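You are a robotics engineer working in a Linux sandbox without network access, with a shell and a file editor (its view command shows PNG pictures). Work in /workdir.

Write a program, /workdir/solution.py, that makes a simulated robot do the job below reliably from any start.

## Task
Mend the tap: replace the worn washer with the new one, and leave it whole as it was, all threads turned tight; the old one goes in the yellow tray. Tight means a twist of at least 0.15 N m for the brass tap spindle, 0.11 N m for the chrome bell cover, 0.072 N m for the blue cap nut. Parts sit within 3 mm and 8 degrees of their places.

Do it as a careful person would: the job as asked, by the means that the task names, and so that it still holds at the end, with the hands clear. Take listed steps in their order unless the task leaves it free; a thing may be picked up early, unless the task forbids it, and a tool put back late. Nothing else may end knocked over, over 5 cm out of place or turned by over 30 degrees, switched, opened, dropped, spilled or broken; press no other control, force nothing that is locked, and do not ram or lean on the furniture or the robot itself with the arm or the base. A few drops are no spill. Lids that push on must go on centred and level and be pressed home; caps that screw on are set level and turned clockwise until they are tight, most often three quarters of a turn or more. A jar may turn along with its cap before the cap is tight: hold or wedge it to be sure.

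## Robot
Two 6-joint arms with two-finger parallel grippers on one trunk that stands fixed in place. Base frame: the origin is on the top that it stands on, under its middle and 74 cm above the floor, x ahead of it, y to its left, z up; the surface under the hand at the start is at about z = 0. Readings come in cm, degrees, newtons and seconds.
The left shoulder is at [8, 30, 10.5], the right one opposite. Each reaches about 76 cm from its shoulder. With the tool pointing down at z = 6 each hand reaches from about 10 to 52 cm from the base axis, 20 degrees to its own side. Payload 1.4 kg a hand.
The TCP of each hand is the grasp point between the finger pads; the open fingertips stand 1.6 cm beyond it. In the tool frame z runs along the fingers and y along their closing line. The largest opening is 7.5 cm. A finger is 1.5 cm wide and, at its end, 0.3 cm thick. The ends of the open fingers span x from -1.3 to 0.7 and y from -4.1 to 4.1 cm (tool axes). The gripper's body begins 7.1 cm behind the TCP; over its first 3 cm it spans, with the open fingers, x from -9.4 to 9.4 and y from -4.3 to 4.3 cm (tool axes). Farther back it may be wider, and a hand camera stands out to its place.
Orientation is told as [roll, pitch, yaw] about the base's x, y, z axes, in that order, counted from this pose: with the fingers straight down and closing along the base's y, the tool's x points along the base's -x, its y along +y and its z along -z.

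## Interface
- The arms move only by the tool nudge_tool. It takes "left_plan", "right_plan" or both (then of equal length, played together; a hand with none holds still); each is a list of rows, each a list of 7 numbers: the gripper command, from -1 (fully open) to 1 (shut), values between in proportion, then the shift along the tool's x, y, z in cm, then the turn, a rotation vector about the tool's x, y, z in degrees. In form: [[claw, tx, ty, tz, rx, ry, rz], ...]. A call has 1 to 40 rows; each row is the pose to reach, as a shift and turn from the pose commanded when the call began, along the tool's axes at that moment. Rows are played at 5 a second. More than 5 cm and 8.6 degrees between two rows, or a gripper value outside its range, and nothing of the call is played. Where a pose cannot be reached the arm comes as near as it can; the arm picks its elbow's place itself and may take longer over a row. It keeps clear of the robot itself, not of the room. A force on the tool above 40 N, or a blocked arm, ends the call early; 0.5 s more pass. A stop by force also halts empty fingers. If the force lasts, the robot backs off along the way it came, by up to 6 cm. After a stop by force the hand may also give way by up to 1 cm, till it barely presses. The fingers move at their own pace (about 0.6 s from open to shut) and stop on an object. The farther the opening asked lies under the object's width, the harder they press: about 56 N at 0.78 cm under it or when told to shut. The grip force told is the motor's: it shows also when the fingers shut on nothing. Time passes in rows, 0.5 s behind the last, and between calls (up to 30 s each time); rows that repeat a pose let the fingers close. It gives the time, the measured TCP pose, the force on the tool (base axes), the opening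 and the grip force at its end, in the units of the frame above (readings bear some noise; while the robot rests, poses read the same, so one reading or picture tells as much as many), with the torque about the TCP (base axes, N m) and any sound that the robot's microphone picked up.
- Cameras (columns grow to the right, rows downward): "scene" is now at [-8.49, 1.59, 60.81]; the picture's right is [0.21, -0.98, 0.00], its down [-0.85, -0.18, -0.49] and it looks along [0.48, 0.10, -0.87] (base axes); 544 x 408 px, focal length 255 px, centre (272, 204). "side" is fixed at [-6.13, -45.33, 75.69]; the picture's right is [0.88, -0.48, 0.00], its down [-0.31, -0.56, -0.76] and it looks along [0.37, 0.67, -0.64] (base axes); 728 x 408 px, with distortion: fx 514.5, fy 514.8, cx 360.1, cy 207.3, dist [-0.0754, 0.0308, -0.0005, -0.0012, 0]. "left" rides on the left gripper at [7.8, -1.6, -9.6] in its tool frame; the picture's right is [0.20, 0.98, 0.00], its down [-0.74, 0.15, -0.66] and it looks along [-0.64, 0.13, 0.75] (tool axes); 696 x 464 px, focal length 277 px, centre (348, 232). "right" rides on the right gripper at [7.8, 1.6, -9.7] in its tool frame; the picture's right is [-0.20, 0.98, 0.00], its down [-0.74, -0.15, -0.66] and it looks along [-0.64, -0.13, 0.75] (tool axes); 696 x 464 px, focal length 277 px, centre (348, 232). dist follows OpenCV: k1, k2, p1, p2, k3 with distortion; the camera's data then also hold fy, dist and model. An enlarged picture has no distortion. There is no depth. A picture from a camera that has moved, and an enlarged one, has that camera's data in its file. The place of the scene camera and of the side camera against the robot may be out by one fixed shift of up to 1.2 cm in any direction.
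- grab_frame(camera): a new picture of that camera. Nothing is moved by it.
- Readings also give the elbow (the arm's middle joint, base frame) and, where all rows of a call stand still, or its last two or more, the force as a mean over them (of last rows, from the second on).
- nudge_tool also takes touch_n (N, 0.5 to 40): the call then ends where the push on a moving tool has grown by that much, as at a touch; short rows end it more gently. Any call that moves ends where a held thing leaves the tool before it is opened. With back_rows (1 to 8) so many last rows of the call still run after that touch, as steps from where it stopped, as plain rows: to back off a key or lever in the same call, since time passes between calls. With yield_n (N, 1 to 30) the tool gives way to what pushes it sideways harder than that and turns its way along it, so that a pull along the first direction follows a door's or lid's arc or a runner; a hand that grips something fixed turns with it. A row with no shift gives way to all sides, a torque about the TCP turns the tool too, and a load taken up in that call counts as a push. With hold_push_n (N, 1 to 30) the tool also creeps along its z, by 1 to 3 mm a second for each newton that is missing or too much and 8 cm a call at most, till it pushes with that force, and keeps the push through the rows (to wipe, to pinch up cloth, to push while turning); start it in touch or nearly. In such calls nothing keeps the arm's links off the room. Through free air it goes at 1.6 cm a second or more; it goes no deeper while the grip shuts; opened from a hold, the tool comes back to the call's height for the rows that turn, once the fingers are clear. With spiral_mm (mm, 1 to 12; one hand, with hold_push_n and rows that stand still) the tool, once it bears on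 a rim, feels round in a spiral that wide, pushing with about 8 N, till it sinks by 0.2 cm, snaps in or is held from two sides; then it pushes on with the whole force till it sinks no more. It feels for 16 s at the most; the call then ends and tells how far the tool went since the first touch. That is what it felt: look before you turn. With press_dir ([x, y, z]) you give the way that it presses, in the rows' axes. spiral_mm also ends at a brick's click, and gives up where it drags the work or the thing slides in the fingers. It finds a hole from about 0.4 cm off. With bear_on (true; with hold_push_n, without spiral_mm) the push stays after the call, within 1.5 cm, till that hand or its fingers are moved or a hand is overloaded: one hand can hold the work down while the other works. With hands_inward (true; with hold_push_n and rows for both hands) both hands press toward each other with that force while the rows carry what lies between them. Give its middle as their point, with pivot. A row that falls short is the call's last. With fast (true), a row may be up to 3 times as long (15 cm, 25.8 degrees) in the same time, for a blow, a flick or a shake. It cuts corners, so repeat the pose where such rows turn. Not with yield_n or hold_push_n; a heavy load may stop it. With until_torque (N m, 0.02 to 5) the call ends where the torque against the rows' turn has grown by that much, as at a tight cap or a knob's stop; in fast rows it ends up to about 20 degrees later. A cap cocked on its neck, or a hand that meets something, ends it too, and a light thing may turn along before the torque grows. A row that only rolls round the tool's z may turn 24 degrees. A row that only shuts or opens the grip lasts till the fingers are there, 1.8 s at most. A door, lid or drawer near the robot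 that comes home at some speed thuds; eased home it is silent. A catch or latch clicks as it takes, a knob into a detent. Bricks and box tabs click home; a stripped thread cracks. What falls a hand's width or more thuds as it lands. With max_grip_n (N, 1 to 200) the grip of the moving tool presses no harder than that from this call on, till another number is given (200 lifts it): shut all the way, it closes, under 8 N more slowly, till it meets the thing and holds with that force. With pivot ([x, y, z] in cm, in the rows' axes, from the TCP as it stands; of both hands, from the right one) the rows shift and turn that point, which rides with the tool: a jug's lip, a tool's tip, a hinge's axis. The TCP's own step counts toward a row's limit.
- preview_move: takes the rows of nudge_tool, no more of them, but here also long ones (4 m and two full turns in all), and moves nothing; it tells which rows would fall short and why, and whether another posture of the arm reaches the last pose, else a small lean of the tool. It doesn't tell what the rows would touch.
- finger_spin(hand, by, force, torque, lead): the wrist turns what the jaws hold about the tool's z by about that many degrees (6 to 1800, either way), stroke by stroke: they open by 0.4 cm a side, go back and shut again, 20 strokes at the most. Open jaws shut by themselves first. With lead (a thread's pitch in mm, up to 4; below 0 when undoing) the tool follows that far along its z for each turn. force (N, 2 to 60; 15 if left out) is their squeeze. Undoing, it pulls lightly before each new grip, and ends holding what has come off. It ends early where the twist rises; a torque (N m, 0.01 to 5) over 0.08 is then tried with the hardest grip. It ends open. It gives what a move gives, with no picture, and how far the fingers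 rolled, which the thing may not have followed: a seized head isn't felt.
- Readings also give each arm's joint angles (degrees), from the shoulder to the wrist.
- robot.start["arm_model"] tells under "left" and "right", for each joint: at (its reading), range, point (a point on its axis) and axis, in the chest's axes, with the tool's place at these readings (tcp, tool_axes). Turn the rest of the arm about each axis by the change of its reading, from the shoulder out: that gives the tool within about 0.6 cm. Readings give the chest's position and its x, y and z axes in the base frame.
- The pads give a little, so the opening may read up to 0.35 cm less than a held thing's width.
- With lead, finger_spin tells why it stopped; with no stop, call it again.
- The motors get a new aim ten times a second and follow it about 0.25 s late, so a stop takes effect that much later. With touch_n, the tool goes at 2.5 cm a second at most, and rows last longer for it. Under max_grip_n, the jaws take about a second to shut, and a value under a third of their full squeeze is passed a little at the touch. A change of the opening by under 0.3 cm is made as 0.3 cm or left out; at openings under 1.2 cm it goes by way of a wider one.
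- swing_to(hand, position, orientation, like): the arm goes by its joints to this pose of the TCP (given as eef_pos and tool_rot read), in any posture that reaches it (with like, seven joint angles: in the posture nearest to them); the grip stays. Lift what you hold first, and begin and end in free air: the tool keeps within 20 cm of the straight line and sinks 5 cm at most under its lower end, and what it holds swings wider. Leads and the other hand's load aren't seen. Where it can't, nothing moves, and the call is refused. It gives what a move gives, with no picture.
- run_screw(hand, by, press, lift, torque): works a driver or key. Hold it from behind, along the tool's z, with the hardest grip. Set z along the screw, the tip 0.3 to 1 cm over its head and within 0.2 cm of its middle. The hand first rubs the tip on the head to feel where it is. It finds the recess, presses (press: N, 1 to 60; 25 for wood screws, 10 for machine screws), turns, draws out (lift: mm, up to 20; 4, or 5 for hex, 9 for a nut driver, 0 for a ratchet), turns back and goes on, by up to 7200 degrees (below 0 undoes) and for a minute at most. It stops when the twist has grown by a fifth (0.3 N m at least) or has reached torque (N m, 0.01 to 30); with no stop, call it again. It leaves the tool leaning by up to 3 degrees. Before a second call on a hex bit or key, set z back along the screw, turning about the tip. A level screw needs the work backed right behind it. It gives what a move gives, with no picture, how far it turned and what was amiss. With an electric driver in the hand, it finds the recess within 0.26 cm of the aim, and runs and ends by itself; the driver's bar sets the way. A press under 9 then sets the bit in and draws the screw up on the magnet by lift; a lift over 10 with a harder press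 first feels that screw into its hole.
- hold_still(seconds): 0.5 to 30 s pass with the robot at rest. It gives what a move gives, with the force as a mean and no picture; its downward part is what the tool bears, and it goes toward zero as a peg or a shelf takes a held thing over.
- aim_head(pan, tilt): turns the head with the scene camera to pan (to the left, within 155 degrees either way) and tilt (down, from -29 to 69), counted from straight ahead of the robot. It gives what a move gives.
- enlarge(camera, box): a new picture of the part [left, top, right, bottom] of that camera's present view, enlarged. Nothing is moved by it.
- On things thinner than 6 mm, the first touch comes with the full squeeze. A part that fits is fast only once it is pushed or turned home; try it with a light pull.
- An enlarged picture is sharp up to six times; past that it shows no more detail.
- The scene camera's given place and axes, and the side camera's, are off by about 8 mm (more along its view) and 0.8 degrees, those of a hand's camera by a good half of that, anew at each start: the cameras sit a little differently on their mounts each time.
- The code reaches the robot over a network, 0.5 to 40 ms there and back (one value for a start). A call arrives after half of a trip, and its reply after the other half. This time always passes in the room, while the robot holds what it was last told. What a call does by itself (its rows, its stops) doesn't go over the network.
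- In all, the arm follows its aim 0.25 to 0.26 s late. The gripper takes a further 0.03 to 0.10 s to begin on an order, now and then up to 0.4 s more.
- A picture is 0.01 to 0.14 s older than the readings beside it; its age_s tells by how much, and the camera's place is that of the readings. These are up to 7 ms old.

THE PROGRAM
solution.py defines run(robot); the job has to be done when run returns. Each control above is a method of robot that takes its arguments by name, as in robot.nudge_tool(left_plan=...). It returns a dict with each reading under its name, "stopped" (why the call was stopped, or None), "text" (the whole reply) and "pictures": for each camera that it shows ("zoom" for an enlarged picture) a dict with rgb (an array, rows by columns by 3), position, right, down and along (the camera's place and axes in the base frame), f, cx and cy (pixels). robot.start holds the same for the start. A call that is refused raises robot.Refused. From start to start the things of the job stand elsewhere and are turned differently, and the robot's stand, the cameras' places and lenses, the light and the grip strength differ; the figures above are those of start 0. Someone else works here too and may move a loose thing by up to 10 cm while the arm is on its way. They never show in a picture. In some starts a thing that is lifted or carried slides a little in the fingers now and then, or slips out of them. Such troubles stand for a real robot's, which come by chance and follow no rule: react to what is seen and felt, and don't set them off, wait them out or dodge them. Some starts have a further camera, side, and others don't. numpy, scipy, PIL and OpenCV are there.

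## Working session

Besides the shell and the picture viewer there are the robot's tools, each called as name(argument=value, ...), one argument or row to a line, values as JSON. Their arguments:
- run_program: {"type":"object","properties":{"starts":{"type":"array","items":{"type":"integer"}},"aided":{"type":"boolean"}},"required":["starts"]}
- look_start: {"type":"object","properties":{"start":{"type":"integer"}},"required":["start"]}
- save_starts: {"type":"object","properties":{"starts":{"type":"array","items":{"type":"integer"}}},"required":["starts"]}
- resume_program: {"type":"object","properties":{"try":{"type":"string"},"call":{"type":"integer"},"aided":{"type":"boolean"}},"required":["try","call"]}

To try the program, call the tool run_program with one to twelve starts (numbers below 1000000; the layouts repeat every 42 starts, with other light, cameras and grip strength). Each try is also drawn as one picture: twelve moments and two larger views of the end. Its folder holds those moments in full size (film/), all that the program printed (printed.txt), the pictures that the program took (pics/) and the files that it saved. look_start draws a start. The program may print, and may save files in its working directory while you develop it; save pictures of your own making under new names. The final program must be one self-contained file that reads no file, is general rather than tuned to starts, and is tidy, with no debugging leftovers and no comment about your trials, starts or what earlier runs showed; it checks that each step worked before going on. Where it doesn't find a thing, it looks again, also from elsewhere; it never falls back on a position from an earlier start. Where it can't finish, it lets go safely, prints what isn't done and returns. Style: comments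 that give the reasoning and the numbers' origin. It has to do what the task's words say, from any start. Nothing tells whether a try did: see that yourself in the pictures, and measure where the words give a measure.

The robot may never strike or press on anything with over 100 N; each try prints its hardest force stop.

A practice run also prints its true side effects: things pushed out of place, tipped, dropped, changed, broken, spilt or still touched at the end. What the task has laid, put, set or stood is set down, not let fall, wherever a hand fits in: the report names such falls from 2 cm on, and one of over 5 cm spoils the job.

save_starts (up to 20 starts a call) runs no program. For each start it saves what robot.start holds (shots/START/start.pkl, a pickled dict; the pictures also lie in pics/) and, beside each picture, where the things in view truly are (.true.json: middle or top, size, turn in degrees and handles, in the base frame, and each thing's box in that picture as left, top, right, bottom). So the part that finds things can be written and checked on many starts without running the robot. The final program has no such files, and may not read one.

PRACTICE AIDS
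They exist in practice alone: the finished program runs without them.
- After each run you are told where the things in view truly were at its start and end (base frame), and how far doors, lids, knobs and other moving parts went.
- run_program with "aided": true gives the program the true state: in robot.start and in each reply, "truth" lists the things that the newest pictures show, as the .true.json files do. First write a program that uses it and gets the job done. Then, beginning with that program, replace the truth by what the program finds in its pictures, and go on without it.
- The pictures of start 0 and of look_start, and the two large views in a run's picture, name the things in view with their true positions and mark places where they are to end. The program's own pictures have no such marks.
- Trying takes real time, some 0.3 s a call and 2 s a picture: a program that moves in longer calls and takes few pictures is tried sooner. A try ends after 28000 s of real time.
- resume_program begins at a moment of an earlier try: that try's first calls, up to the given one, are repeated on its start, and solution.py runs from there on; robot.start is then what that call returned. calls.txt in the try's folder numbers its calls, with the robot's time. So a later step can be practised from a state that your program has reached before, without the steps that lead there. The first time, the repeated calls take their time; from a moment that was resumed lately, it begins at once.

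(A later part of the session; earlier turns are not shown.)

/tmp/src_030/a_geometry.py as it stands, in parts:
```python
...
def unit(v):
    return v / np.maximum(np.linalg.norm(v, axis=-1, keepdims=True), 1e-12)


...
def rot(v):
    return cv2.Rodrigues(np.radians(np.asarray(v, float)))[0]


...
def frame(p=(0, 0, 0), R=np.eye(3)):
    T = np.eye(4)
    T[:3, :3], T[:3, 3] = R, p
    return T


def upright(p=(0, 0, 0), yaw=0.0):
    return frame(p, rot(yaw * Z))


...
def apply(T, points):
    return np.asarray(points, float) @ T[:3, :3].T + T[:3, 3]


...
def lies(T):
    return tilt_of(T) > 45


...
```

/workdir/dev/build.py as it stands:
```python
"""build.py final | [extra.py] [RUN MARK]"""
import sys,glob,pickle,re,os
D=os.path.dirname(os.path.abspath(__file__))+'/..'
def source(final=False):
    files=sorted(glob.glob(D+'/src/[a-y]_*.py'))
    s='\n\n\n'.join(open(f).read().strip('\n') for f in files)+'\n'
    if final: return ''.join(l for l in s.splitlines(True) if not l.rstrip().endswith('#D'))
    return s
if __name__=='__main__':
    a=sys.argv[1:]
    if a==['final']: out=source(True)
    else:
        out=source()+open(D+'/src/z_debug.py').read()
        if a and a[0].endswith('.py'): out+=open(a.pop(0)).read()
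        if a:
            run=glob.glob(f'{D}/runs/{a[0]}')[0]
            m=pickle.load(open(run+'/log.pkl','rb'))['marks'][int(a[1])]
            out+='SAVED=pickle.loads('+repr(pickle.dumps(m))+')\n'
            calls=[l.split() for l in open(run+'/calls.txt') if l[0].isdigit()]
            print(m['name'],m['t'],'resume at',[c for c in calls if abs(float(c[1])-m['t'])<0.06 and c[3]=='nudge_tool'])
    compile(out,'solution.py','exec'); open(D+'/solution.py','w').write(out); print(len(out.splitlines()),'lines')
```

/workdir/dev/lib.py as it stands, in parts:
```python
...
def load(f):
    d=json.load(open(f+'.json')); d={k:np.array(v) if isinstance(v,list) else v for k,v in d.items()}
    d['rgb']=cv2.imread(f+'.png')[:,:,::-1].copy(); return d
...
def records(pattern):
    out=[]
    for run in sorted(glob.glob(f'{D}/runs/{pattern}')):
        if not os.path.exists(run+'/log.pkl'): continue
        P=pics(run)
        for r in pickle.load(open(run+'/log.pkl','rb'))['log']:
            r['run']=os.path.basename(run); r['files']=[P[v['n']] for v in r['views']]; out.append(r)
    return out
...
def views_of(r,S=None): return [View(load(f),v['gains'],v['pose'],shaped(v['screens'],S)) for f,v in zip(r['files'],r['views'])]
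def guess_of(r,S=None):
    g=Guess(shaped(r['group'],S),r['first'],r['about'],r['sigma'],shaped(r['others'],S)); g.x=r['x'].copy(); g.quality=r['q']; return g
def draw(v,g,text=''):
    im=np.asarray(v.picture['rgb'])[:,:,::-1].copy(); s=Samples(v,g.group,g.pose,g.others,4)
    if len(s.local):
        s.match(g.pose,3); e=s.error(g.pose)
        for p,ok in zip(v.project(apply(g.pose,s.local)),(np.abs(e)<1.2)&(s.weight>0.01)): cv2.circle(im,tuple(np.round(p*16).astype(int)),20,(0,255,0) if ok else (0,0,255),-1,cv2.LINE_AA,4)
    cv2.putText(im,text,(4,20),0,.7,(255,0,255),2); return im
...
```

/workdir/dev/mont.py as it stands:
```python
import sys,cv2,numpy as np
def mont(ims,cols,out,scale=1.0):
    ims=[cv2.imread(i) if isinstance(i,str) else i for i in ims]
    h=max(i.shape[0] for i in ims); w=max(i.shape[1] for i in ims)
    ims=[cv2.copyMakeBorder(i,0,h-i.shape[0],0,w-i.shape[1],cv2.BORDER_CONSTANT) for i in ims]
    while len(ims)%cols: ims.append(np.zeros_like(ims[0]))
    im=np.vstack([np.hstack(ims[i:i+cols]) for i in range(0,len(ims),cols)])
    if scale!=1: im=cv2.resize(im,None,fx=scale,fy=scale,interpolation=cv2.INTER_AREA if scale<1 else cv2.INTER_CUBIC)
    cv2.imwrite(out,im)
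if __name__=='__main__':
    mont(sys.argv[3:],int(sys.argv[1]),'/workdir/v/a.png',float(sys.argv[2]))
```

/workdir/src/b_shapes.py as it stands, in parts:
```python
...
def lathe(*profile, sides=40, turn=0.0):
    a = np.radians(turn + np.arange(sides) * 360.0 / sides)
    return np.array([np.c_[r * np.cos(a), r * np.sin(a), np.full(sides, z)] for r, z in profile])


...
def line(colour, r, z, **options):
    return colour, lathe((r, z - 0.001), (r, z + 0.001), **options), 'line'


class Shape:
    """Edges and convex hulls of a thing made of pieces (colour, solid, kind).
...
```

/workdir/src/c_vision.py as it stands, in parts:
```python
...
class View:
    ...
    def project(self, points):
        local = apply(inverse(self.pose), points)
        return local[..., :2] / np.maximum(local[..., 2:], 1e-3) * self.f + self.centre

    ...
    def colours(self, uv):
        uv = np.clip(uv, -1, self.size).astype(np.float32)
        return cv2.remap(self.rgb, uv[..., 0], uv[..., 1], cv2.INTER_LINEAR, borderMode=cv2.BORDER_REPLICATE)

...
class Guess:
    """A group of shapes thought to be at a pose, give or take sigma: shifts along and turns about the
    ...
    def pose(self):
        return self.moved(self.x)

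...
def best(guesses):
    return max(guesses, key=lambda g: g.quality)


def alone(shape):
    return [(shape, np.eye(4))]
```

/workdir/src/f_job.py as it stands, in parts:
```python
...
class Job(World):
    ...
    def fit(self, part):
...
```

```bash
cd /workdir && ls runs | tail -8; awk '$1>=850 && $1<=1060' runs/034_start2/out.txt | cut -c1-200 | grep -v '^ *[0-9.]* tap ' | head -120
```

```text
033_start0
033_start2
033_start3
033_start6
034_start0
034_start2
034_start3
034_start6
 850.9 slid? 0.66 0.72 [-0.02  0.02  0.01  0.6   1.75  0.  ]
 850.9 held cap nut q 0.66 [-0.1   0.    0.11  0.    0.28  0.  ]
 850.9 align cap nut 14.34 [ 0.11 -0.07]
 854.9 slid? 0.7 0.71 [ 0.08  0.02 -0.07  0.46  3.38  0.  ]
 854.9 held cap nut q 0.7 [-0.   -0.   -0.01 -0.04  0.15 -0.  ]
 854.9 align cap nut 14.34 [-0.08 -0.  ]
 863.8 TRY thread cap nut (0, 0) 14.18 14.17
 865.6 pull 0.77
 870.5 slid? 0.72 0.72 [ 0.1   0.02 -0.07  0.5   2.44  0.  ]
 870.5 held cap nut q 0.72 [-0.04  0.    0.03 -0.05  0.18 -0.  ]
 870.5 align cap nut 14.34 [ 0.12 -0.  ]
 874.6 slid? 0.71 0.72 [ 0.17  0.03 -0.1   0.21  0.79 -0.  ]
 874.6 held cap nut q 0.71 [-0.   -0.    0.   -0.05  0.14  0.  ]
 874.6 align cap nut 14.34 [-0.03 -0.08]
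 883.5 TRY thread cap nut (-0.13, 0) 14.21 14.2
 885.2 pull 0.87
 891.3 slid? 0.65 0.69 [-0.21  0.01  0.13 -0.36 -0.58 -0.  ]
 891.3 held cap nut q 0.65 [ 0.    0.01 -0.02  0.02  0.07 -0.  ]
 891.3 align cap nut 14.34 [-0.01 -0.03]
 896.9 TRY thread cap nut (0.13, 0) 14.18 14.18
 898.7 pull 0.75
 904.7 slid? 0.67 0.72 [ 0.12  0.01 -0.06  0.39  2.2   0.  ]
 904.7 held cap nut q 0.67 [-0.05 -0.02  0.05 -0.02  0.19 -0.  ]
 904.7 align cap nut 14.34 [-0.12  0.06]
 908.6 slid? 0.66 0.72 [ 0.2   0.01 -0.16  0.18  2.97  0.  ]
 908.6 held cap nut q 0.66 [ 0.04 -0.01 -0.08  0.07  0.12 -0.  ]
 908.6 align cap nut 14.34 [-0.12 -0.16]
 917.5 TRY thread cap nut (-0.26, 0) 14.19 14.15
 919.3 pull 0.86
 925.3 slid? 0.65 0.75 [-0.26  0.01  0.2  -0.54 -0.67 -0.  ]
 925.3 held cap nut q 0.65 [-0.2   0.03  0.15 -0.05 -0.05  0.  ]
 925.3 align cap nut 14.34 [0.21 0.08]
 929.3 slid? 0.7 0.72 [ 0.22 -0.01 -0.15 -0.25  1.37 -0.  ]
 929.3 held cap nut q 0.7 [-0.09 -0.03  0.06 -0.08  0.09  0.  ]
 929.3 align cap nut 14.34 [0.04 0.03]
 935.0 TRY thread cap nut (0.26, 0) 14.37 14.38
 936.7 pull 0.65
 942.8 slid? 0.69 0.69 [-0.07 -0.02  0.06 -0.46 -0.86  0.  ]
 942.8 held cap nut q 0.69 [-0.09 -0.02  0.07 -0.09 -0.15  0.  ]
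 942.8 align cap nut 14.34 [0.14 0.01]
 946.8 slid? 0.66 0.67 [ 0.01 -0.01  0.   -0.5  -0.85  0.  ]
 946.8 held cap nut q 0.66 [-0.02 -0.01  0.02 -0.11 -0.25  0.  ]
 946.8 align cap nut 14.34 [0.11 0.01]
 955.6 TRY thread cap nut (-0.1, 0.12) 14.46 14.47
 957.6 pull 0.04
 958.5 SOUND thud 962.1
 962.1 STOP stopped in row 4 (left hand): the held thing left the tool; the commanded pose is now the measured one
 964.0 MARK 16 mishap stopped in row 4 (left hand): the held thing left the tool; the commanded pose is now the measured one
 968.1 on tap cap nut q 0.0 [0. 0. 0. 0. 0. 0.]
 968.1 MARK 17 mishap the cap nut is not seen on the tap
 973.0 on tap cap nut q 0.0 [0. 0. 0. 0. 0. 0.]
 973.0 suspects cap nut scene [(array([27.85,  7.  ]), 38.1)]
 973.0 find cap nut q 0.88 [ 0.23  0.09  0.   -0.   -0.22 -6.16]
 973.0    TRUE cap nut ([26.9, 7.4, 2.4], 90, 18.0)
 973.0    CHECK cap nut err [0.01 0.1  0.04] true [ 0.   -5.94  2.4 ] tilt 89.78 90 at [26.9, 7.4, 2.4] yaw -149.76 113.0
 979.0 loose cap nut q 0.91 [-0.02 -0.01 -0.02 -0.   -0.02 -1.95]
 983.2 loose cap nut q 0.86 [ 0.03  0.02  0.02  0.    0.84 -0.16]
 987.4 loose cap nut q 0.84 [ 0.   -0.    0.02 -0.   -0.11  9.92]
 994.6 closed cap nut 1.89
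 995.8 site cap nut [25.07 -1.81  0.  ] 0
1005.0 landed [ 0.01 -0.32  0.24 -1.29 -0.77  0.09] [-0.03  0.    1.35 -0.57 -0.4   0.  ]
1011.3 closed cap nut 1.89
1012.5 site cap nut [ 10.67 -13.01   0.  ] 118
1021.8 slid? 0.51 0.85 [-0.05  0.01 -0.88 -0.05 -1.   -0.  ]
1021.8 held cap nut q 0.85 [-0.05  0.01 -0.88 -0.05 -1.   -0.  ]
1026.7 landed [-0.04 -0.11  0.07 -0.69  0.88 -0.02] [ 0.08 -0.35  1.32 -1.19  0.32 -0.05]
1027.6 stood 1.4 -38.47
1029.9 loose cap nut q 0.83 [-0.    0.   -0.05 -0.05  0.03  0.  ]
1029.9    CHECK cap nut err [ 0.39 -0.31  0.12] true [ 21.07 -22.74   0.9 ] tilt 0.07 0 at [11.7, -12.6, 0.9] yaw -49.53 -163.0
1041.9 loose cap nut q 0.85 [-0.09 -0.06 -0.13  0.03 -0.01 -0.  ]
1048.7 closed cap nut 2.04
1049.9 held cap nut q 0.86 [ 0.4   0.04 -0.14  0.   -0.14  0.  ]
1049.9    CHECK cap nut err [ 0.6  -0.46  0.4 ] true [ 21.04 -22.66   3.4 ] tilt 0.66 0 at [11.7, -12.5, 3.4] yaw -49.41 -162.0
1049.9 hold [-0.39  0.15  0.07] 11.99 12
1056.2 slid? 0.63 0.65 [ 0.18  0.01 -0.22  0.07 -1.69 -0.  ]
1056.2 held cap nut q 0.63 [ 0.09 -0.01 -0.12  0.01 -0.05 -0.  ]
```

```bash
cd /workdir && awk '$1>=790 && $1<=851' runs/034_start2/out.txt | cut -c1-200 ; echo ......; awk '$1>=1056 && $1<=1100' runs/034_start2/out.txt | cut -c1-200; echo; grep -h "TRY thread cap" runs/0{26,27,28,29,30,31,32,33,34}_*/out.txt | wc -l; for d in runs/0{26,27,28,29,30,31,32,33,34}_*; do echo $d $(grep -h -A1 "TRY thread cap" $d/out.txt | grep -v '^--' | sed 's/.*nut//; s/.*pull/p/' | tr '\n' ' '); done | grep '('; python3 dev/lib.py 4 0.5 034_start2:held:"cap nut":846:950
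```

```text
 791.7 TRY scrubbed 12.45
 793.0 seated 12.2
 796.3 tap  q 0.86 [-0.05 -0.01 -0.02 -0.24  0.22 -0.52]
 796.3 on tap handle q 0.86 [-0.    0.01  0.01 -0.06 -0.03  0.13]
 796.3    CHECK handle err [-0.14  0.02  0.  ] true [ 0.14 -0.02 12.7 ] tilt 0.32 0 at [31.3, 11.4, 12.7] yaw 29.09 29.0
 796.3 MARK 14 fit the cap nut 
 803.8 loose cap nut q 0.8 [-0.05  0.04  0.08  0.01 -0.05  0.  ]
 808.1 loose cap nut q 0.74 [ 0.03  0.02  0.14 -0.01 -0.02  0.  ]
 815.0 closed cap nut 1.96
 816.3 held cap nut q 0.86 [ 0.02  0.05  0.09  0.03 -0.38  0.  ]
 816.3    CHECK cap nut err [0.22 1.41 0.17] true [23.57 30.05  3.3 ] tilt 0.76 180 at [15.7, 46.4, 3.3] yaw -68.28 -51.0
 816.3 hold [-0.02  0.12 -0.05] 11.45 12
 816.3 SOUND thud 822.5
 822.5 DROPPED cap nut 26 33 [29.07 16.66 15.84]
 822.5 MARK 15 mishap injected drop
 827.4 tap  q 0.79 [ 0.01 -0.03 -0.03 -0.13  0.16 -0.32]
 827.4 on tap cap nut q 0.0 [0. 0. 0. 0. 0. 0.]
 827.4 suspects cap nut scene [(array([28.27, 33.46]), 23.0)]
 827.4 find cap nut q 1.0 [ 0.32  0.35  0.01  0.01  0.02 -0.  ]
 827.4    TRUE cap nut ([27.9, 34.0, 1.4], 180, -179.0)
 827.4    CHECK cap nut err [-0.04  0.31  0.07] true [ 1.19 22.71  1.4 ] tilt 0.02 180 at [27.9, 34.0, 1.4] yaw 96.58 -84.0
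 833.4 loose cap nut q 0.72 [ 0.03 -0.03 -0.01  0.02  0.03 -0.  ]
 840.2 closed cap nut 1.96
 841.3 held cap nut q 0.88 [-0.09  0.02  0.21  0.05  0.17  0.  ]
 841.3    CHECK cap nut err [-0.41  0.58  0.26] true [ 1.51 22.8   3.9 ] tilt 0.54 180 at [27.8, 34.1, 3.9] yaw 96.4 -84.0
 841.3 hold [ 0.03 -0.01 -0.28] 12.08 12
 844.9 tap  q 0.84 [ 0.01  0.06  0.04 -0.19  0.14  0.25]
 844.9 slid? 0.72 0.76 [ 0.35  0.04 -0.27 -0.19  0.06 -0.  ]
 844.9 held cap nut q 0.72 [ 0.08 -0.   -0.08 -0.05  0.78 -0.  ]
 850.9 tap  q 0.84 [-0.03  0.02  0.   -0.21  0.23  0.23]
 850.9 slid? 0.66 0.72 [-0.02  0.02  0.01  0.6   1.75  0.  ]
 850.9 held cap nut q 0.66 [-0.1   0.    0.11  0.    0.28  0.  ]
 850.9 align cap nut 14.34 [ 0.11 -0.07]
......
1056.2 tap  q 0.67 [ 0.06  0.19  0.07 -0.34  0.1   0.36]
1056.2 slid? 0.63 0.65 [ 0.18  0.01 -0.22  0.07 -1.69 -0.  ]
1056.2 held cap nut q 0.63 [ 0.09 -0.01 -0.12  0.01 -0.05 -0.  ]
1062.2 tap  q 0.66 [-0.05  0.03 -0.04 -0.23  0.05  0.24]
1062.2 slid? 0.74 0.75 [-0.28 -0.03  0.38  0.69 -6.11 -0.  ]
1062.2 held cap nut q 0.74 [-0.19 -0.01  0.2  -0.02 -0.15 -0.  ]
1062.2 align cap nut 14.34 [ 0.15 -0.06]
1066.2 tap  q 0.61 [ 0.   -0.04  0.01 -0.16  0.13  0.03]
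1066.2 held cap nut q 0.78 [-0.05 -0.01  0.05 -0.01  0.12 -0.  ]
1066.2 align cap nut 14.34 [-0.08 -0.06]
1074.6 TRY thread cap nut (0, 0) 13.92 13.89
1076.0 pull 0.06
1082.2 stroke cap nut 13.74 False 0.01 1.89 [-0.    0.07  0.18 -0.07  0.14  0.62]
1087.8 stroke cap nut 13.72 False 0.06 1.96 [-0.02  0.06  0.19 -0.17  0.15  0.92]
1093.1 stroke cap nut 13.69 False 0.02 2.0 [-0.01  0.07  0.18  0.02 -0.06  0.36]
1098.6 stroke cap nut 13.66 False 0.01 1.89 [ 0.01  0.04  0.2  -0.07  0.24  0.6 ]

13
runs/026_start4 (0, 0) 13.83 13.82 p 0.07
runs/029_start11 (0, 0) 13.78 13.7 p 0.08
runs/029_start29 (0, 0) 13.83 13.79 p 0.07
runs/029_start34 (0, 0) 13.96 13.89 p 0.06
runs/029_start9 (0, 0) 13.71 13.7 p 0.04
runs/034_start2 (0, 0) 14.18 14.17 p 0.77 (-0.13, 0) 14.21 14.2 p 0.87 (0.13, 0) 14.18 14.18 p 0.75 (-0.26, 0) 14.19 14.15 p 0.86 (0.26, 0) 14.37 14.38 p 0.65 (-0.1, 0.12) 14.46 14.47 p 0.04 (0, 0) 13.92 13.89 p 0.06
runs/034_start3 (0, 0) 14.01 13.66 p 0.06
11
```

View /workdir/v/a.png

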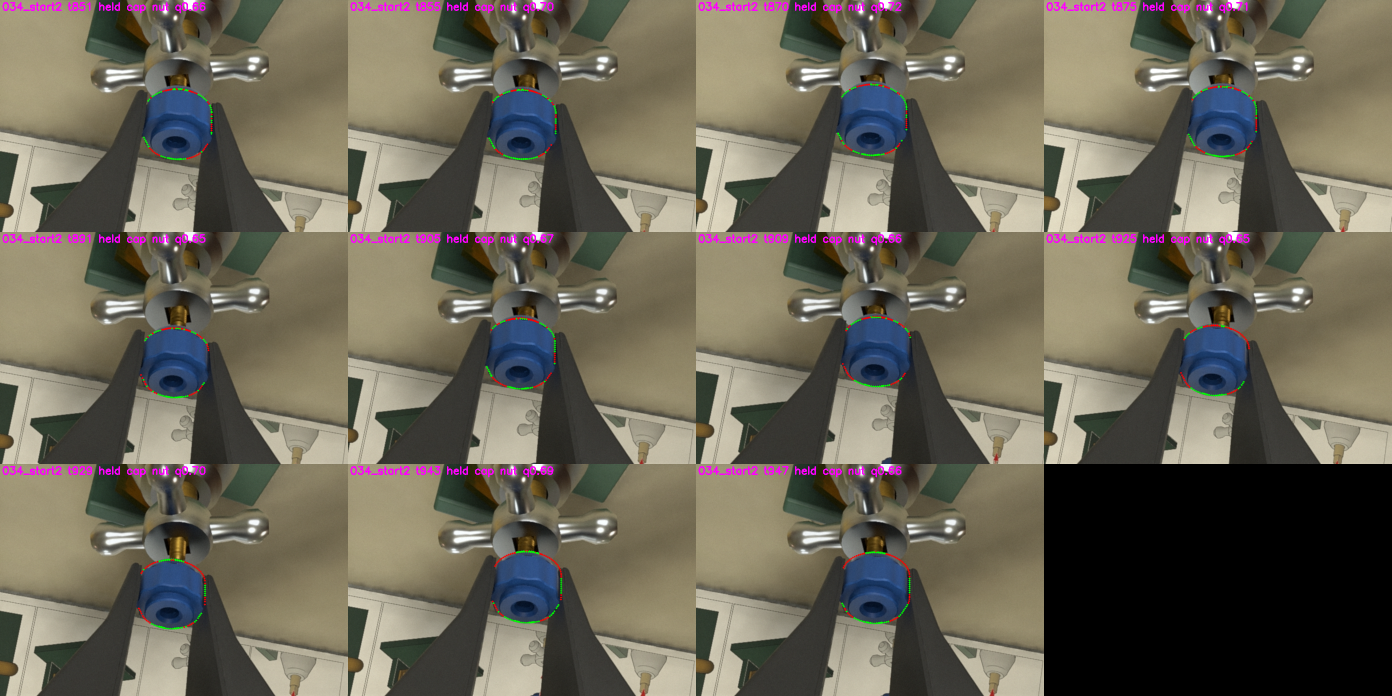

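```bash
cd /workdir && grep -h "TRUE" runs/03*/out.txt | sed 's/^ *[0-9.]* *TRUE//' | sort | uniq | cut -c1-80 | grep -v "new washer" | head -60; grep -h "SHORT" runs/03*/out.txt | cut -c1-330 | head -5; cat dev/lib.py | head -70; cat dev/st.py; cat dev/ed.py
```

```text
 bell cover ([10.0, 7.5, 2.1], 90, -124.0)
 bell cover ([15.2, 4.6, 2.4], 0, -84.0)
 bell cover ([41.2, 12.1, 2.0], 112, -97.0)
 cap nut ([17.2, -13.5, 1.0], 90, -102.0)
 cap nut ([17.9, -3.5, 0.9], 0, -77.0)
 cap nut ([22.3, 13.5, 0.9], 0, -103.0)
 cap nut ([26.5, 10.3, 0.9], 0, -98.0)
 cap nut ([26.9, 7.4, 2.4], 90, 18.0)
 cap nut ([27.1, 10.6, 0.9], 0, -100.0)
 cap nut ([27.4, 8.6, 2.3], 180, 19.0)
 cap nut ([27.9, 34.0, 1.4], 180, -179.0)
 cap nut ([29.9, 5.9, 2.4], 90, -47.0)
 handle ([19.3, 10.2, 0.6], 0, -112.0)
 handle ([21.1, 11.1, 1.3], 23, -95.0)
 handle ([24.4, 8.9, 15.2], 1, -94.0)
 handle ([24.5, 8.8, 15.2], 0, -94.0)
 handle ([30.7, 7.8, 0.6], 0, -177.0)
 handle ([35.6, 24.8, 0.6], 180, -144.0)
 handle ([37.7, 6.0, 0.6], 180, 152.0)
 handle ([43.2, 6.1, 0.6], 0, -145.0)
 handle ([44.1, -2.0, 0.6], 0, -96.0)
 spindle ([15.9, 21.3, 0.9], 100, 126.0)
 spindle ([19.2, 14.8, 0.9], 100, 38.0)
 spindle ([24.1, -0.6, 0.9], 99, 38.0)
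 spindle ([24.4, 14.0, 0.9], 99, 102.0)
 spindle ([24.6, 8.9, 10.2], 0, -104.0)
 spindle ([24.8, -4.0, 3.8], 0, -91.0)
 spindle ([27.5, 0.7, 0.9], 99, -171.0)
 spindle ([27.7, 8.9, 5.2], 0, -56.0)
 spindle ([32.6, 16.0, 2.2], 102, 81.0)
 spindle ([33.5, 23.2, 10.2], 0, -120.0)
 worn washer ([31.3, 14.6, 1.7], 0, -134.0)
 worn washer ([31.3, 15.0, 1.7], 0, -134.0)
 worn washer None
 359.2 SHORT time_s: 359.2 left_eef_pos: [16.31, 8.45, 5.02] left_tool_rot: [-0.7, -41.9, -64.6] left_contact_force: [-0.5, 0.3, -0.1] left_moment: [0.05, 0.05, 0.02] left_grip_width: 4.28 left_grasp_force: 22.3 left_joint angles: [63.7, -35.5, 0.0, 153.4, 20.2, 88.8, -0.6] left_elbow: [0.11, 42.0, 31.99] left h
 360.8 SHORT time_s: 360.8 left_eef_pos: [16.2, 8.6, 4.41] left_tool_rot: [-0.6, -40.8, -64.6] left_contact_force: [-0.5, 0.8, -2.7] left_moment: [-0.04, -0.04, 0.03] left_grip_width: 4.28 left_grasp_force: 21.9 left_joint angles: [63.8, -34.5, 0.0, 153.9, 19.8, 88.9, -0.6] left_elbow: [0.3, 41.6, 32.29] left ha
 361.5 SHORT time_s: 361.5 left_eef_pos: [16.19, 8.59, 4.41] left_tool_rot: [-0.6, -40.8, -64.6] left_contact_force: [-0.2, 0.1, -1.6] left_moment: [-0.03, 0.01, 0.04] left_grip_width: 4.28 left_grasp_force: 22.4 left_joint angles: [63.8, -34.5, 0.0, 153.9, 19.8, 88.8, -0.6] left_elbow: [0.3, 41.6, 32.29] left h
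 362.4 SHORT time_s: 362.4 left_eef_pos: [16.2, 8.59, 4.42] left_tool_rot: [-0.6, -40.8, -64.6] left_contact_force: [-1.4, 0.3, 0.2] left_moment: [-0.01, 0.03, -0.03] left_grip_width: 4.28 left_grasp_force: 22.3 left_joint angles: [63.8, -34.5, 0.0, 153.9, 19.8, 88.8, -0.6] left_elbow: [0.3, 41.6, 32.29] left ha
 796.9 SHORT time_s: 796.9 left_eef_pos: [13.02, -21.86, 12.25] left_tool_rot: [2.0, 25.4, 161.2] left_contact_force: [-1.3, -5.0, 1.5] left_moment: [0.07, 0.01, 0.0] left_grip_width: 5.96 left_grasp_force: 0.0 left_joint angles: [94.0, 48.9, 0.0, 43.9, 78.1, 113.9, -107.2] left_elbow: [4.5, 8.21, 27.9] left han
"""offline access to the program's code and to logged fits"""
import sys,os,glob,pickle,json,time
sys.path.insert(0,os.path.dirname(os.path.abspath(__file__)))
from build import source,D
from mont import mont
exec(compile(source(),'<solution>','exec'))
np.set_printoptions(precision=2, suppress=True, linewidth=200)
SHAPES = dict(HOLDER=HOLDER, CAP=CAP, HANDLE=HANDLE, BELL=BELL, SPINDLE=SPINDLE, SQUARE=SQUARE, NEW=NEW, WORN=WORN, F0=FINGERS[0], F1=FINGERS[1], PALM=PALM, ROOTS=ROOTS, LINK=LINK, LEAFLET=LEAFLET)
def note(*a): pass
def log(*a): pass
def log_map(*a): pass
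def log_view(*a): pass
def load(f):
    d=json.load(open(f+'.json')); d={k:np.array(v) if isinstance(v,list) else v for k,v in d.items()}
    d['rgb']=cv2.imread(f+'.png')[:,:,::-1].copy(); return d
def truth(s):
    d={}
    for c in ('scene','left','right','side'):
        f=f'{D}/shots/{s}/pics/000_{c}.true.json'
        if os.path.exists(f): d.update({t['name']:t for t in json.load(open(f))['things']})
    return d
def pics(run): return sorted((f[:-4] for f in glob.glob(run+'/pics/*.png') if not os.path.basename(f).startswith('000')),key=lambda f:int(os.path.basename(f).split('_')[0]))
def records(pattern):
    out=[]
    for run in sorted(glob.glob(f'{D}/runs/{pattern}')):
        if not os.path.exists(run+'/log.pkl'): continue
        P=pics(run)
        for r in pickle.load(open(run+'/log.pkl','rb'))['log']:
            r['run']=os.path.basename(run); r['files']=[P[v['n']] for v in r['views']]; out.append(r)
    return out
def shaped(g,S=None): return [((S or SHAPES)[n],T) for n,T in g]
def views_of(r,S=None): return [View(load(f),v['gains'],v['pose'],shaped(v['screens'],S)) for f,v in zip(r['files'],r['views'])]
def guess_of(r,S=None):
    g=Guess(shaped(r['group'],S),r['first'],r['about'],r['sigma'],shaped(r['others'],S)); g.x=r['x'].copy(); g.quality=r['q']; return g
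def draw(v,g,text=''):
    im=np.asarray(v.picture['rgb'])[:,:,::-1].copy(); s=Samples(v,g.group,g.pose,g.others,4)
    if len(s.local):
        s.match(g.pose,3); e=s.error(g.pose)
        for p,ok in zip(v.project(apply(g.pose,s.local)),(np.abs(e)<1.2)&(s.weight>0.01)): cv2.circle(im,tuple(np.round(p*16).astype(int)),20,(0,255,0) if ok else (0,0,255),-1,cv2.LINE_AA,4)
    cv2.putText(im,text,(4,20),0,.7,(255,0,255),2); return im
def overlay(r,k=-1): return draw(views_of(r)[k],guess_of(r),f"{r['run']} t{r['t']:.0f} {r['tag']} {r['part'][:7]} q{r['q']:.2f}")
if __name__=='__main__':
    # lib.py COLS SCALE run:tag[:part[:t0[:t1[:view]]]]
    ims=[]
    for a in sys.argv[3:]:
        run,tag,part,t0,t1,k=(a.split(':')+['']*4)[:6]
        lo=float(t0 or 0); hi=float(t1) if t1 else (lo+0.5 if t0 else 1e9)
        ims+=[overlay(r,int(k or -1)) for r in records(run) if r['tag'].startswith(tag) and r['part'].startswith(part) and lo-0.5<=r['t']<=hi]
    print(len(ims)); mont(ims[:30],int(sys.argv[1]),D+'/v/a.png',float(sys.argv[2]))
"""state of a job at a mark"""
from lib import *
import io
def state(run,k):
    run=glob.glob(f'{D}/runs/{run}')[0]
    m=pickle.load(open(run+'/log.pkl','rb'))['marks'][k]
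    u=pickle.Unpickler(io.BytesIO(m['state']))
    u.persistent_load=lambda k: None if k=='robot' else globals()[k[6:]] if k.startswith('class:') else SHAPES[k]
    job,err=u.load()
    job.arm.reply={'left_joint angles':[0,25,0,72,83,90,0],'left_grip_width':4.0}
    return job
def sub(f,a,b):
    f='/workdir/src/'+f
    s=open(f).read(); assert s.count(a)==1,(f,a[:60],s.count(a)); open(f,'w').write(s.replace(a,b))
def block(f,start,end,new):
    """replace from `start` up to (not including) `end`"""
    f='/workdir/src/'+f
    s=open(f).read(); assert s.count(start)==1,(f,start,s.count(start)); i=s.index(start); j=s.index(end,i+1) if end else len(s)
    open(f,'w').write(s[:i]+new+s[j:])
```

```bash
cd /workdir && grep -H "CHECK handle" runs/03*/out.txt | grep " 180 at" | cut -c1-170 | head; grep -H "SHORT" runs/03*/out.txt | head -3 | cut -c1-60; grep -h "short" runs/034_start0/calls.txt | head -3 | cut -c1-400; python3 - <<'E'
import json
for t in json.load(open('/workdir/shots/0/pics/000_scene.true.json'))['things']:
    if 'handle' in t['name'] or 'cap' in t['name']: print(t)
E
```

```text
runs/030_start3/out.txt: 208.8    CHECK handle err [ 0.32 -0.44  0.65] true [ 22.24 -15.02   0.6 ] tilt 0.22 180 at [12.2, -14.9, 0.6] yaw 65.85 -114.0
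runs/030_start6/out.txt: 177.4    CHECK handle err [ 0.12 -0.11  0.04] true [ 4.64 10.14  0.6 ] tilt 0.01 180 at [35.6, 24.8, 0.6] yaw 128.04 -48.0
runs/030_start6/out.txt: 204.7    CHECK handle err [0.01 0.   0.07] true [  7.41 -12.29   0.6 ] tilt 0.21 180 at [23.0, 2.7, 0.6] yaw 174.3 -5.0
runs/033_start0/out.txt: 204.1    CHECK handle err [-0.11 -0.28  0.02] true [ 13.79 -11.1    0.6 ] tilt 0.02 180 at [37.7, 6.0, 0.6] yaw 102.1 -88.0
runs/033_start0/out.txt: 229.2    CHECK handle err [-0.07 -0.42  0.15] true [ -3.23 -14.43   0.6 ] tilt 0.29 180 at [21.0, 15.3, 0.6] yaw 119.56 -60.0
runs/033_start6/out.txt: 359.2 SHORT time_s: 359.2 left_eef_
runs/033_start6/out.txt: 360.8 SHORT time_s: 360.8 left_eef_
runs/033_start6/out.txt: 361.5 SHORT time_s: 361.5 left_eef_
{'name': 'chrome cross handle', 'centre': [33.5, 23.2, 12.7], 'size': [5.8, 5.8, 1.2], 'yaw': -120.0, 'tilt': 0, 'foot_top_z': [12.1, 13.3], 'box': [215, 130, 234, 145]}
{'name': 'blue cap nut', 'centre': [33.5, 23.2, 14.2], 'size': [2.1, 2.1, 1.8], 'yaw': -120.0, 'tilt': 0, 'foot_top_z': [13.3, 15.1], 'box': [219, 128, 228, 138]}
```

```bash
cd /workdir && python3 - <<'E'
import sys; sys.path.insert(0,'dev')
from lib import *
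ims=[]
def crop(r):
    v=views_of(r)[-1]; g=guess_of(r); c=v.project(apply(g.pose,[0,0,0.9])).astype(int)
    im=np.asarray(v.picture['rgb'])[:,:,::-1]; im=np.pad(im,((200,200),(200,200),(0,0)))
    o=im[c[1]+200-110:c[1]+200+110,c[0]+200-140:c[0]+200+140].copy(); o=cv2.resize(o,None,fx=1.6,fy=1.6,interpolation=cv2.INTER_CUBIC)
    cv2.putText(o,f"{r['run']} {r['t']:.0f}",(4,20),0,.6,(255,0,255),2); return o
for run,t0,t1 in (('030_start6',177,205),('033_start0',204,230),('030_start3',190,209)):
    ims+=[crop(r) for r in records(run) if r['tag']=='loose' and r['part']=='handle' and t0<=r['t']<=t1][-2:]
for run in ('029_start9','029_start11','029_start29'):
    ims+=[crop(r) for r in records(run) if r['tag']=='loose' and r['part']=='handle'][:1]
mont(ims,3,'v/a.png',1.0)
E
```

```text
(no output)
```

View /workdir/v/a.png

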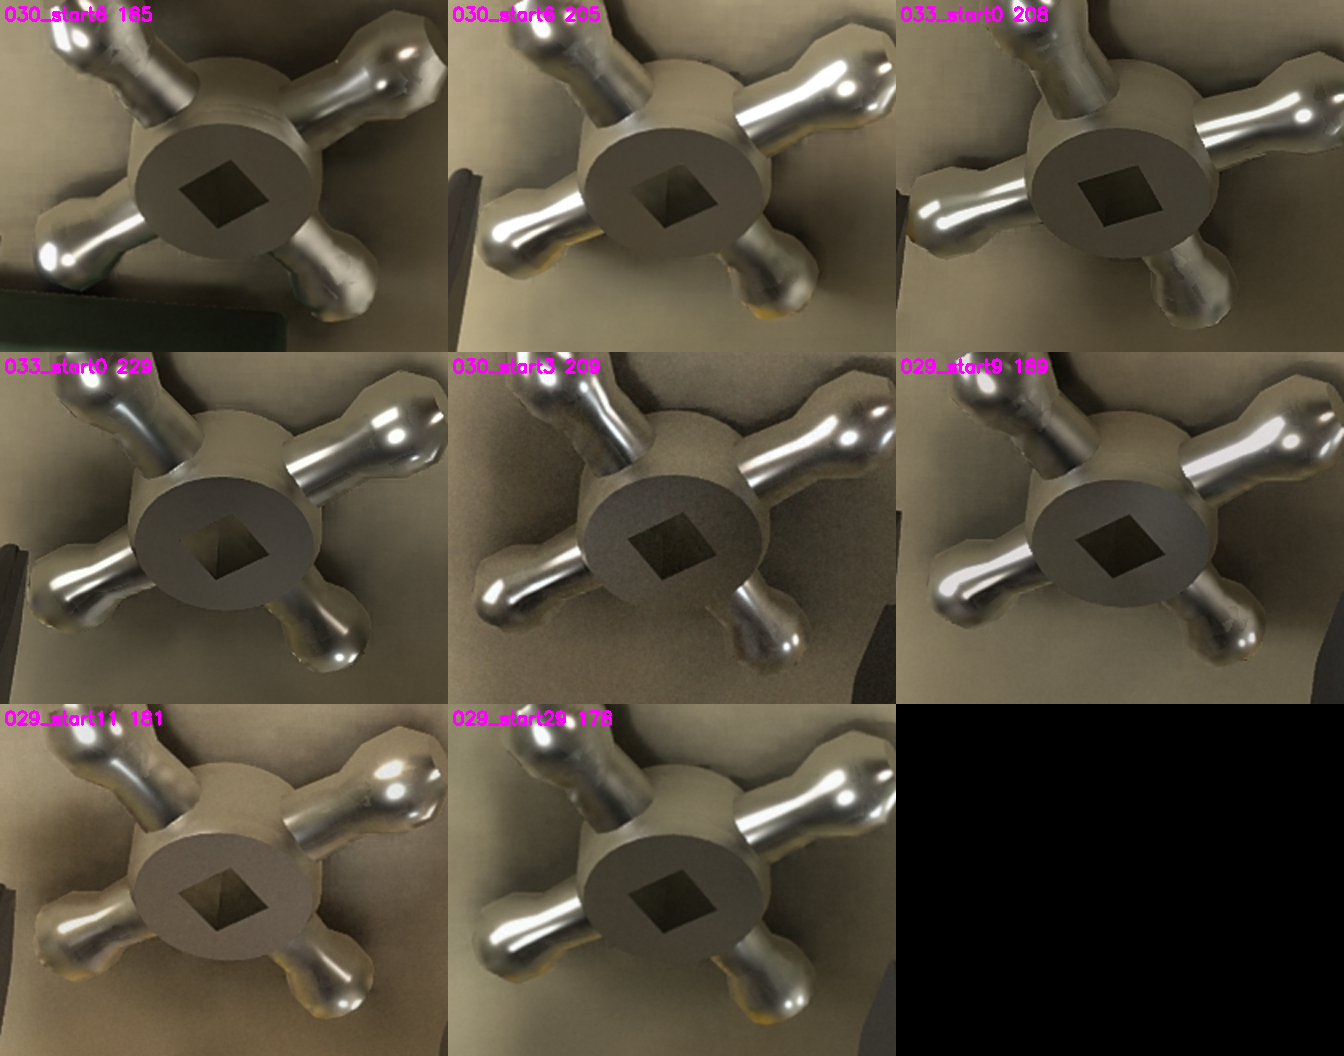

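```bash
cd /workdir && cp -r src /tmp/src_034 && cat > dev/flip.py <<'E'
from lib import *
R=[r for r in records('03[0-4]*')+records('029*') if r['tag']=='loose' and r['part']=='cap nut']
FLIP=frame(R=rot([0,180,0]))
def cap(lines):
    return Shape(('blue', lathe((0.77, 0), (0.77, 0.25)), 'round'),
    ('blue', lathe((1.01, 0.25), (1.01, 1.08), (0.93, 1.23), (0.86, 1.38), (0.65, 1.52), (0.5, 1.63), (0.1, 1.8)), 'round'),*lines)
S=cap([line('blue',0.72,0),line('blue',0.31,0)])
ims=[]
for r in R:
    g0=guess_of(r)
    if lies(g0.pose) or g0.quality<0.45: continue
    vs=views_of(r); out=[]
    for T in (g0.pose, g0.pose@frame(S.middle)@FLIP@frame(-S.middle)):
        about=upright(apply(T,S.middle))
        g=best(Guess(alone(S),frame(d*unit(about[:3,3]-vs[0].pose[:3,3]))@T,about,[.6,.6,.3,.7,.7,.01],g0.others).fit(vs,(12,8,5,3,3)) for d in (0,-.6,.6)); out.append(g)
    print(r['run'],round(r['t']),round(g0.quality,2),[round(g.quality,2) for g in out],flush=True)
    if out[1].quality>out[0].quality-0.1: ims+=[draw(vs[-1],g,f"{r['run']} {r['t']:.0f} {g.quality:.2f}") for g in out]
mont(ims[:12],4,D+'/v/a.png',0.55)
E
python3 dev/flip.py
```

```text
030_start0 158 0.89 [np.float64(0.9), np.float64(0.4)]
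030_start0 179 0.88 [np.float64(0.88), np.float64(0.39)]
030_start2 214 0.84 [np.float64(0.85), np.float64(0.43)]
030_start2 233 0.81 [np.float64(0.79), np.float64(0.44)]
030_start3 169 0.73 [np.float64(0.72), np.float64(0.41)]
030_start6 161 0.87 [np.float64(0.88), np.float64(0.42)]
033_start0 164 0.81 [np.float64(0.81), np.float64(0.39)]
033_start0 184 0.8 [np.float64(0.83), np.float64(0.41)]
033_start3 173 0.77 [np.float64(0.78), np.float64(0.45)]
033_start6 166 0.82 [np.float64(0.86), np.float64(0.43)]
034_start0 162 0.94 [np.float64(0.88), np.float64(0.38)]
034_start0 181 0.84 [np.float64(0.83), np.float64(0.41)]
034_start2 169 0.73 [np.float64(0.75), np.float64(0.7)]
034_start2 198 0.76 [np.float64(0.82), np.float64(0.6)]
034_start2 804 0.8 [np.float64(0.81), np.float64(0.67)]
034_start2 808 0.74 [np.float64(0.75), np.float64(0.64)]
034_start2 833 0.72 [np.float64(0.72), np.float64(0.67)]
034_start2 1030 0.83 [np.float64(0.85), np.float64(0.36)]
034_start2 1042 0.85 [np.float64(0.85), np.float64(0.39)]
034_start3 169 0.84 [np.float64(0.84), np.float64(0.39)]
034_start3 816 0.83 [np.float64(0.73), np.float64(0.42)]
034_start3 833 0.78 [np.float64(0.81), np.float64(0.46)]
034_start6 165 0.89 [np.float64(0.86), np.float64(0.41)]
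029_start10 161 0.79 [np.float64(0.81), np.float64(0.39)]
029_start11 157 0.83 [np.float64(0.84), np.float64(0.34)]
029_start11 699 0.73 [np.float64(0.72), np.float64(0.35)]
029_start13 156 0.92 [np.float64(0.94), np.float64(0.37)]
029_start17 153 0.8 [np.float64(0.81), np.float64(0.39)]
029_start27 164 0.93 [np.float64(0.94), np.float64(0.38)]
029_start27 691 0.9 [np.float64(0.93), np.float64(0.38)]
029_start29 154 0.76 [np.float64(0.78), np.float64(0.43)]
029_start29 795 0.83 [np.float64(0.8), np.float64(0.43)]
029_start34 163 0.7 [np.float64(0.79), np.float64(0.37)]
029_start34 725 0.73 [np.float64(0.82), np.float64(0.37)]
029_start9 166 0.87 [np.float64(0.87), np.float64(0.38)]
029_start9 714 0.84 [np.float64(0.84), np.float64(0.43)]
```

View /workdir/v/a.png

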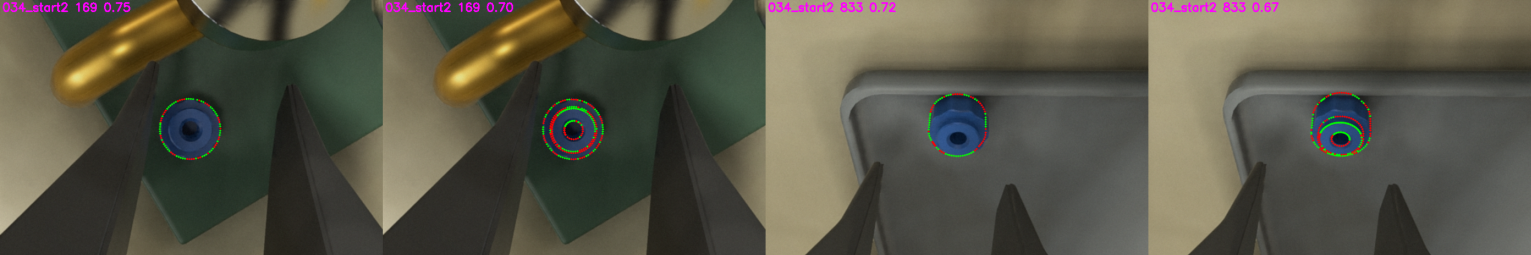

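```bash
cd /workdir && cat > dev/flip.py <<'E'
from lib import *
R=[r for r in records('03[0-4]*')+records('029*') if r['tag']=='loose' and r['part']=='cap nut']
for r in R:
    g0=guess_of(r)
    if lies(g0.pose) or g0.quality<0.45: continue
    v=views_of(r)[-1]
    disc=lathe(*[(x,1.7) for x in np.linspace(0.05,0.6,12)])
    b=v.colours(v.project(apply(g0.pose,disc)))[...,2]
    print(r['run'][:12],round(r['t']),round(float(np.percentile(b,10)/np.percentile(b,75)),2),end=' | ')
E
python3 dev/flip.py; grep -n "short" runs/033_start6/calls.txt | head -2 | cut -c1-300; ls runs/033_start6 | head -20
```

```text
030_start0 158 0.9 | 030_start0 179 0.8 | 030_start2 214 0.84 | 030_start2 233 0.85 | 030_start3 169 0.85 | 030_start6 161 0.71 | 033_start0 164 0.83 | 033_start0 184 0.81 | 033_start3 173 0.9 | 033_start6 166 0.72 | 034_start0 162 0.84 | 034_start0 181 0.79 | 034_start2 169 0.23 | 034_start2 198 0.12 | 034_start2 804 0.24 | 034_start2 808 0.3 | 034_start2 833 0.38 | 034_start2 1030 0.74 | 034_start2 1042 0.69 | 034_start3 169 0.92 | 034_start3 816 0.92 | 034_start3 833 0.91 | 034_start6 165 0.72 | 029_start10 161 0.8 | 029_start11 157 0.71 | 029_start11 699 0.72 | 029_start13 156 0.91 | 029_start17 153 0.77 | 029_start27 164 0.82 | 029_start27 691 0.85 | 029_start29 154 0.78 | 029_start29 795 0.87 | 029_start34 163 0.81 | 029_start34 725 0.84 | 029_start9 166 0.68 | 029_start9 714 0.75 | calls.txt
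film
film.png
log.pkl
map_spots_155.png
map_spots_179.png
map_spots_199.png
map_spots_294.png
map_spots_332.png
map_spots_353.png
map_spots_366.png
map_spots_472.png
map_spots_493.png
map_spots_506.png
map_spots_513.png
out.txt
pics
printed.txt
solution.py
```

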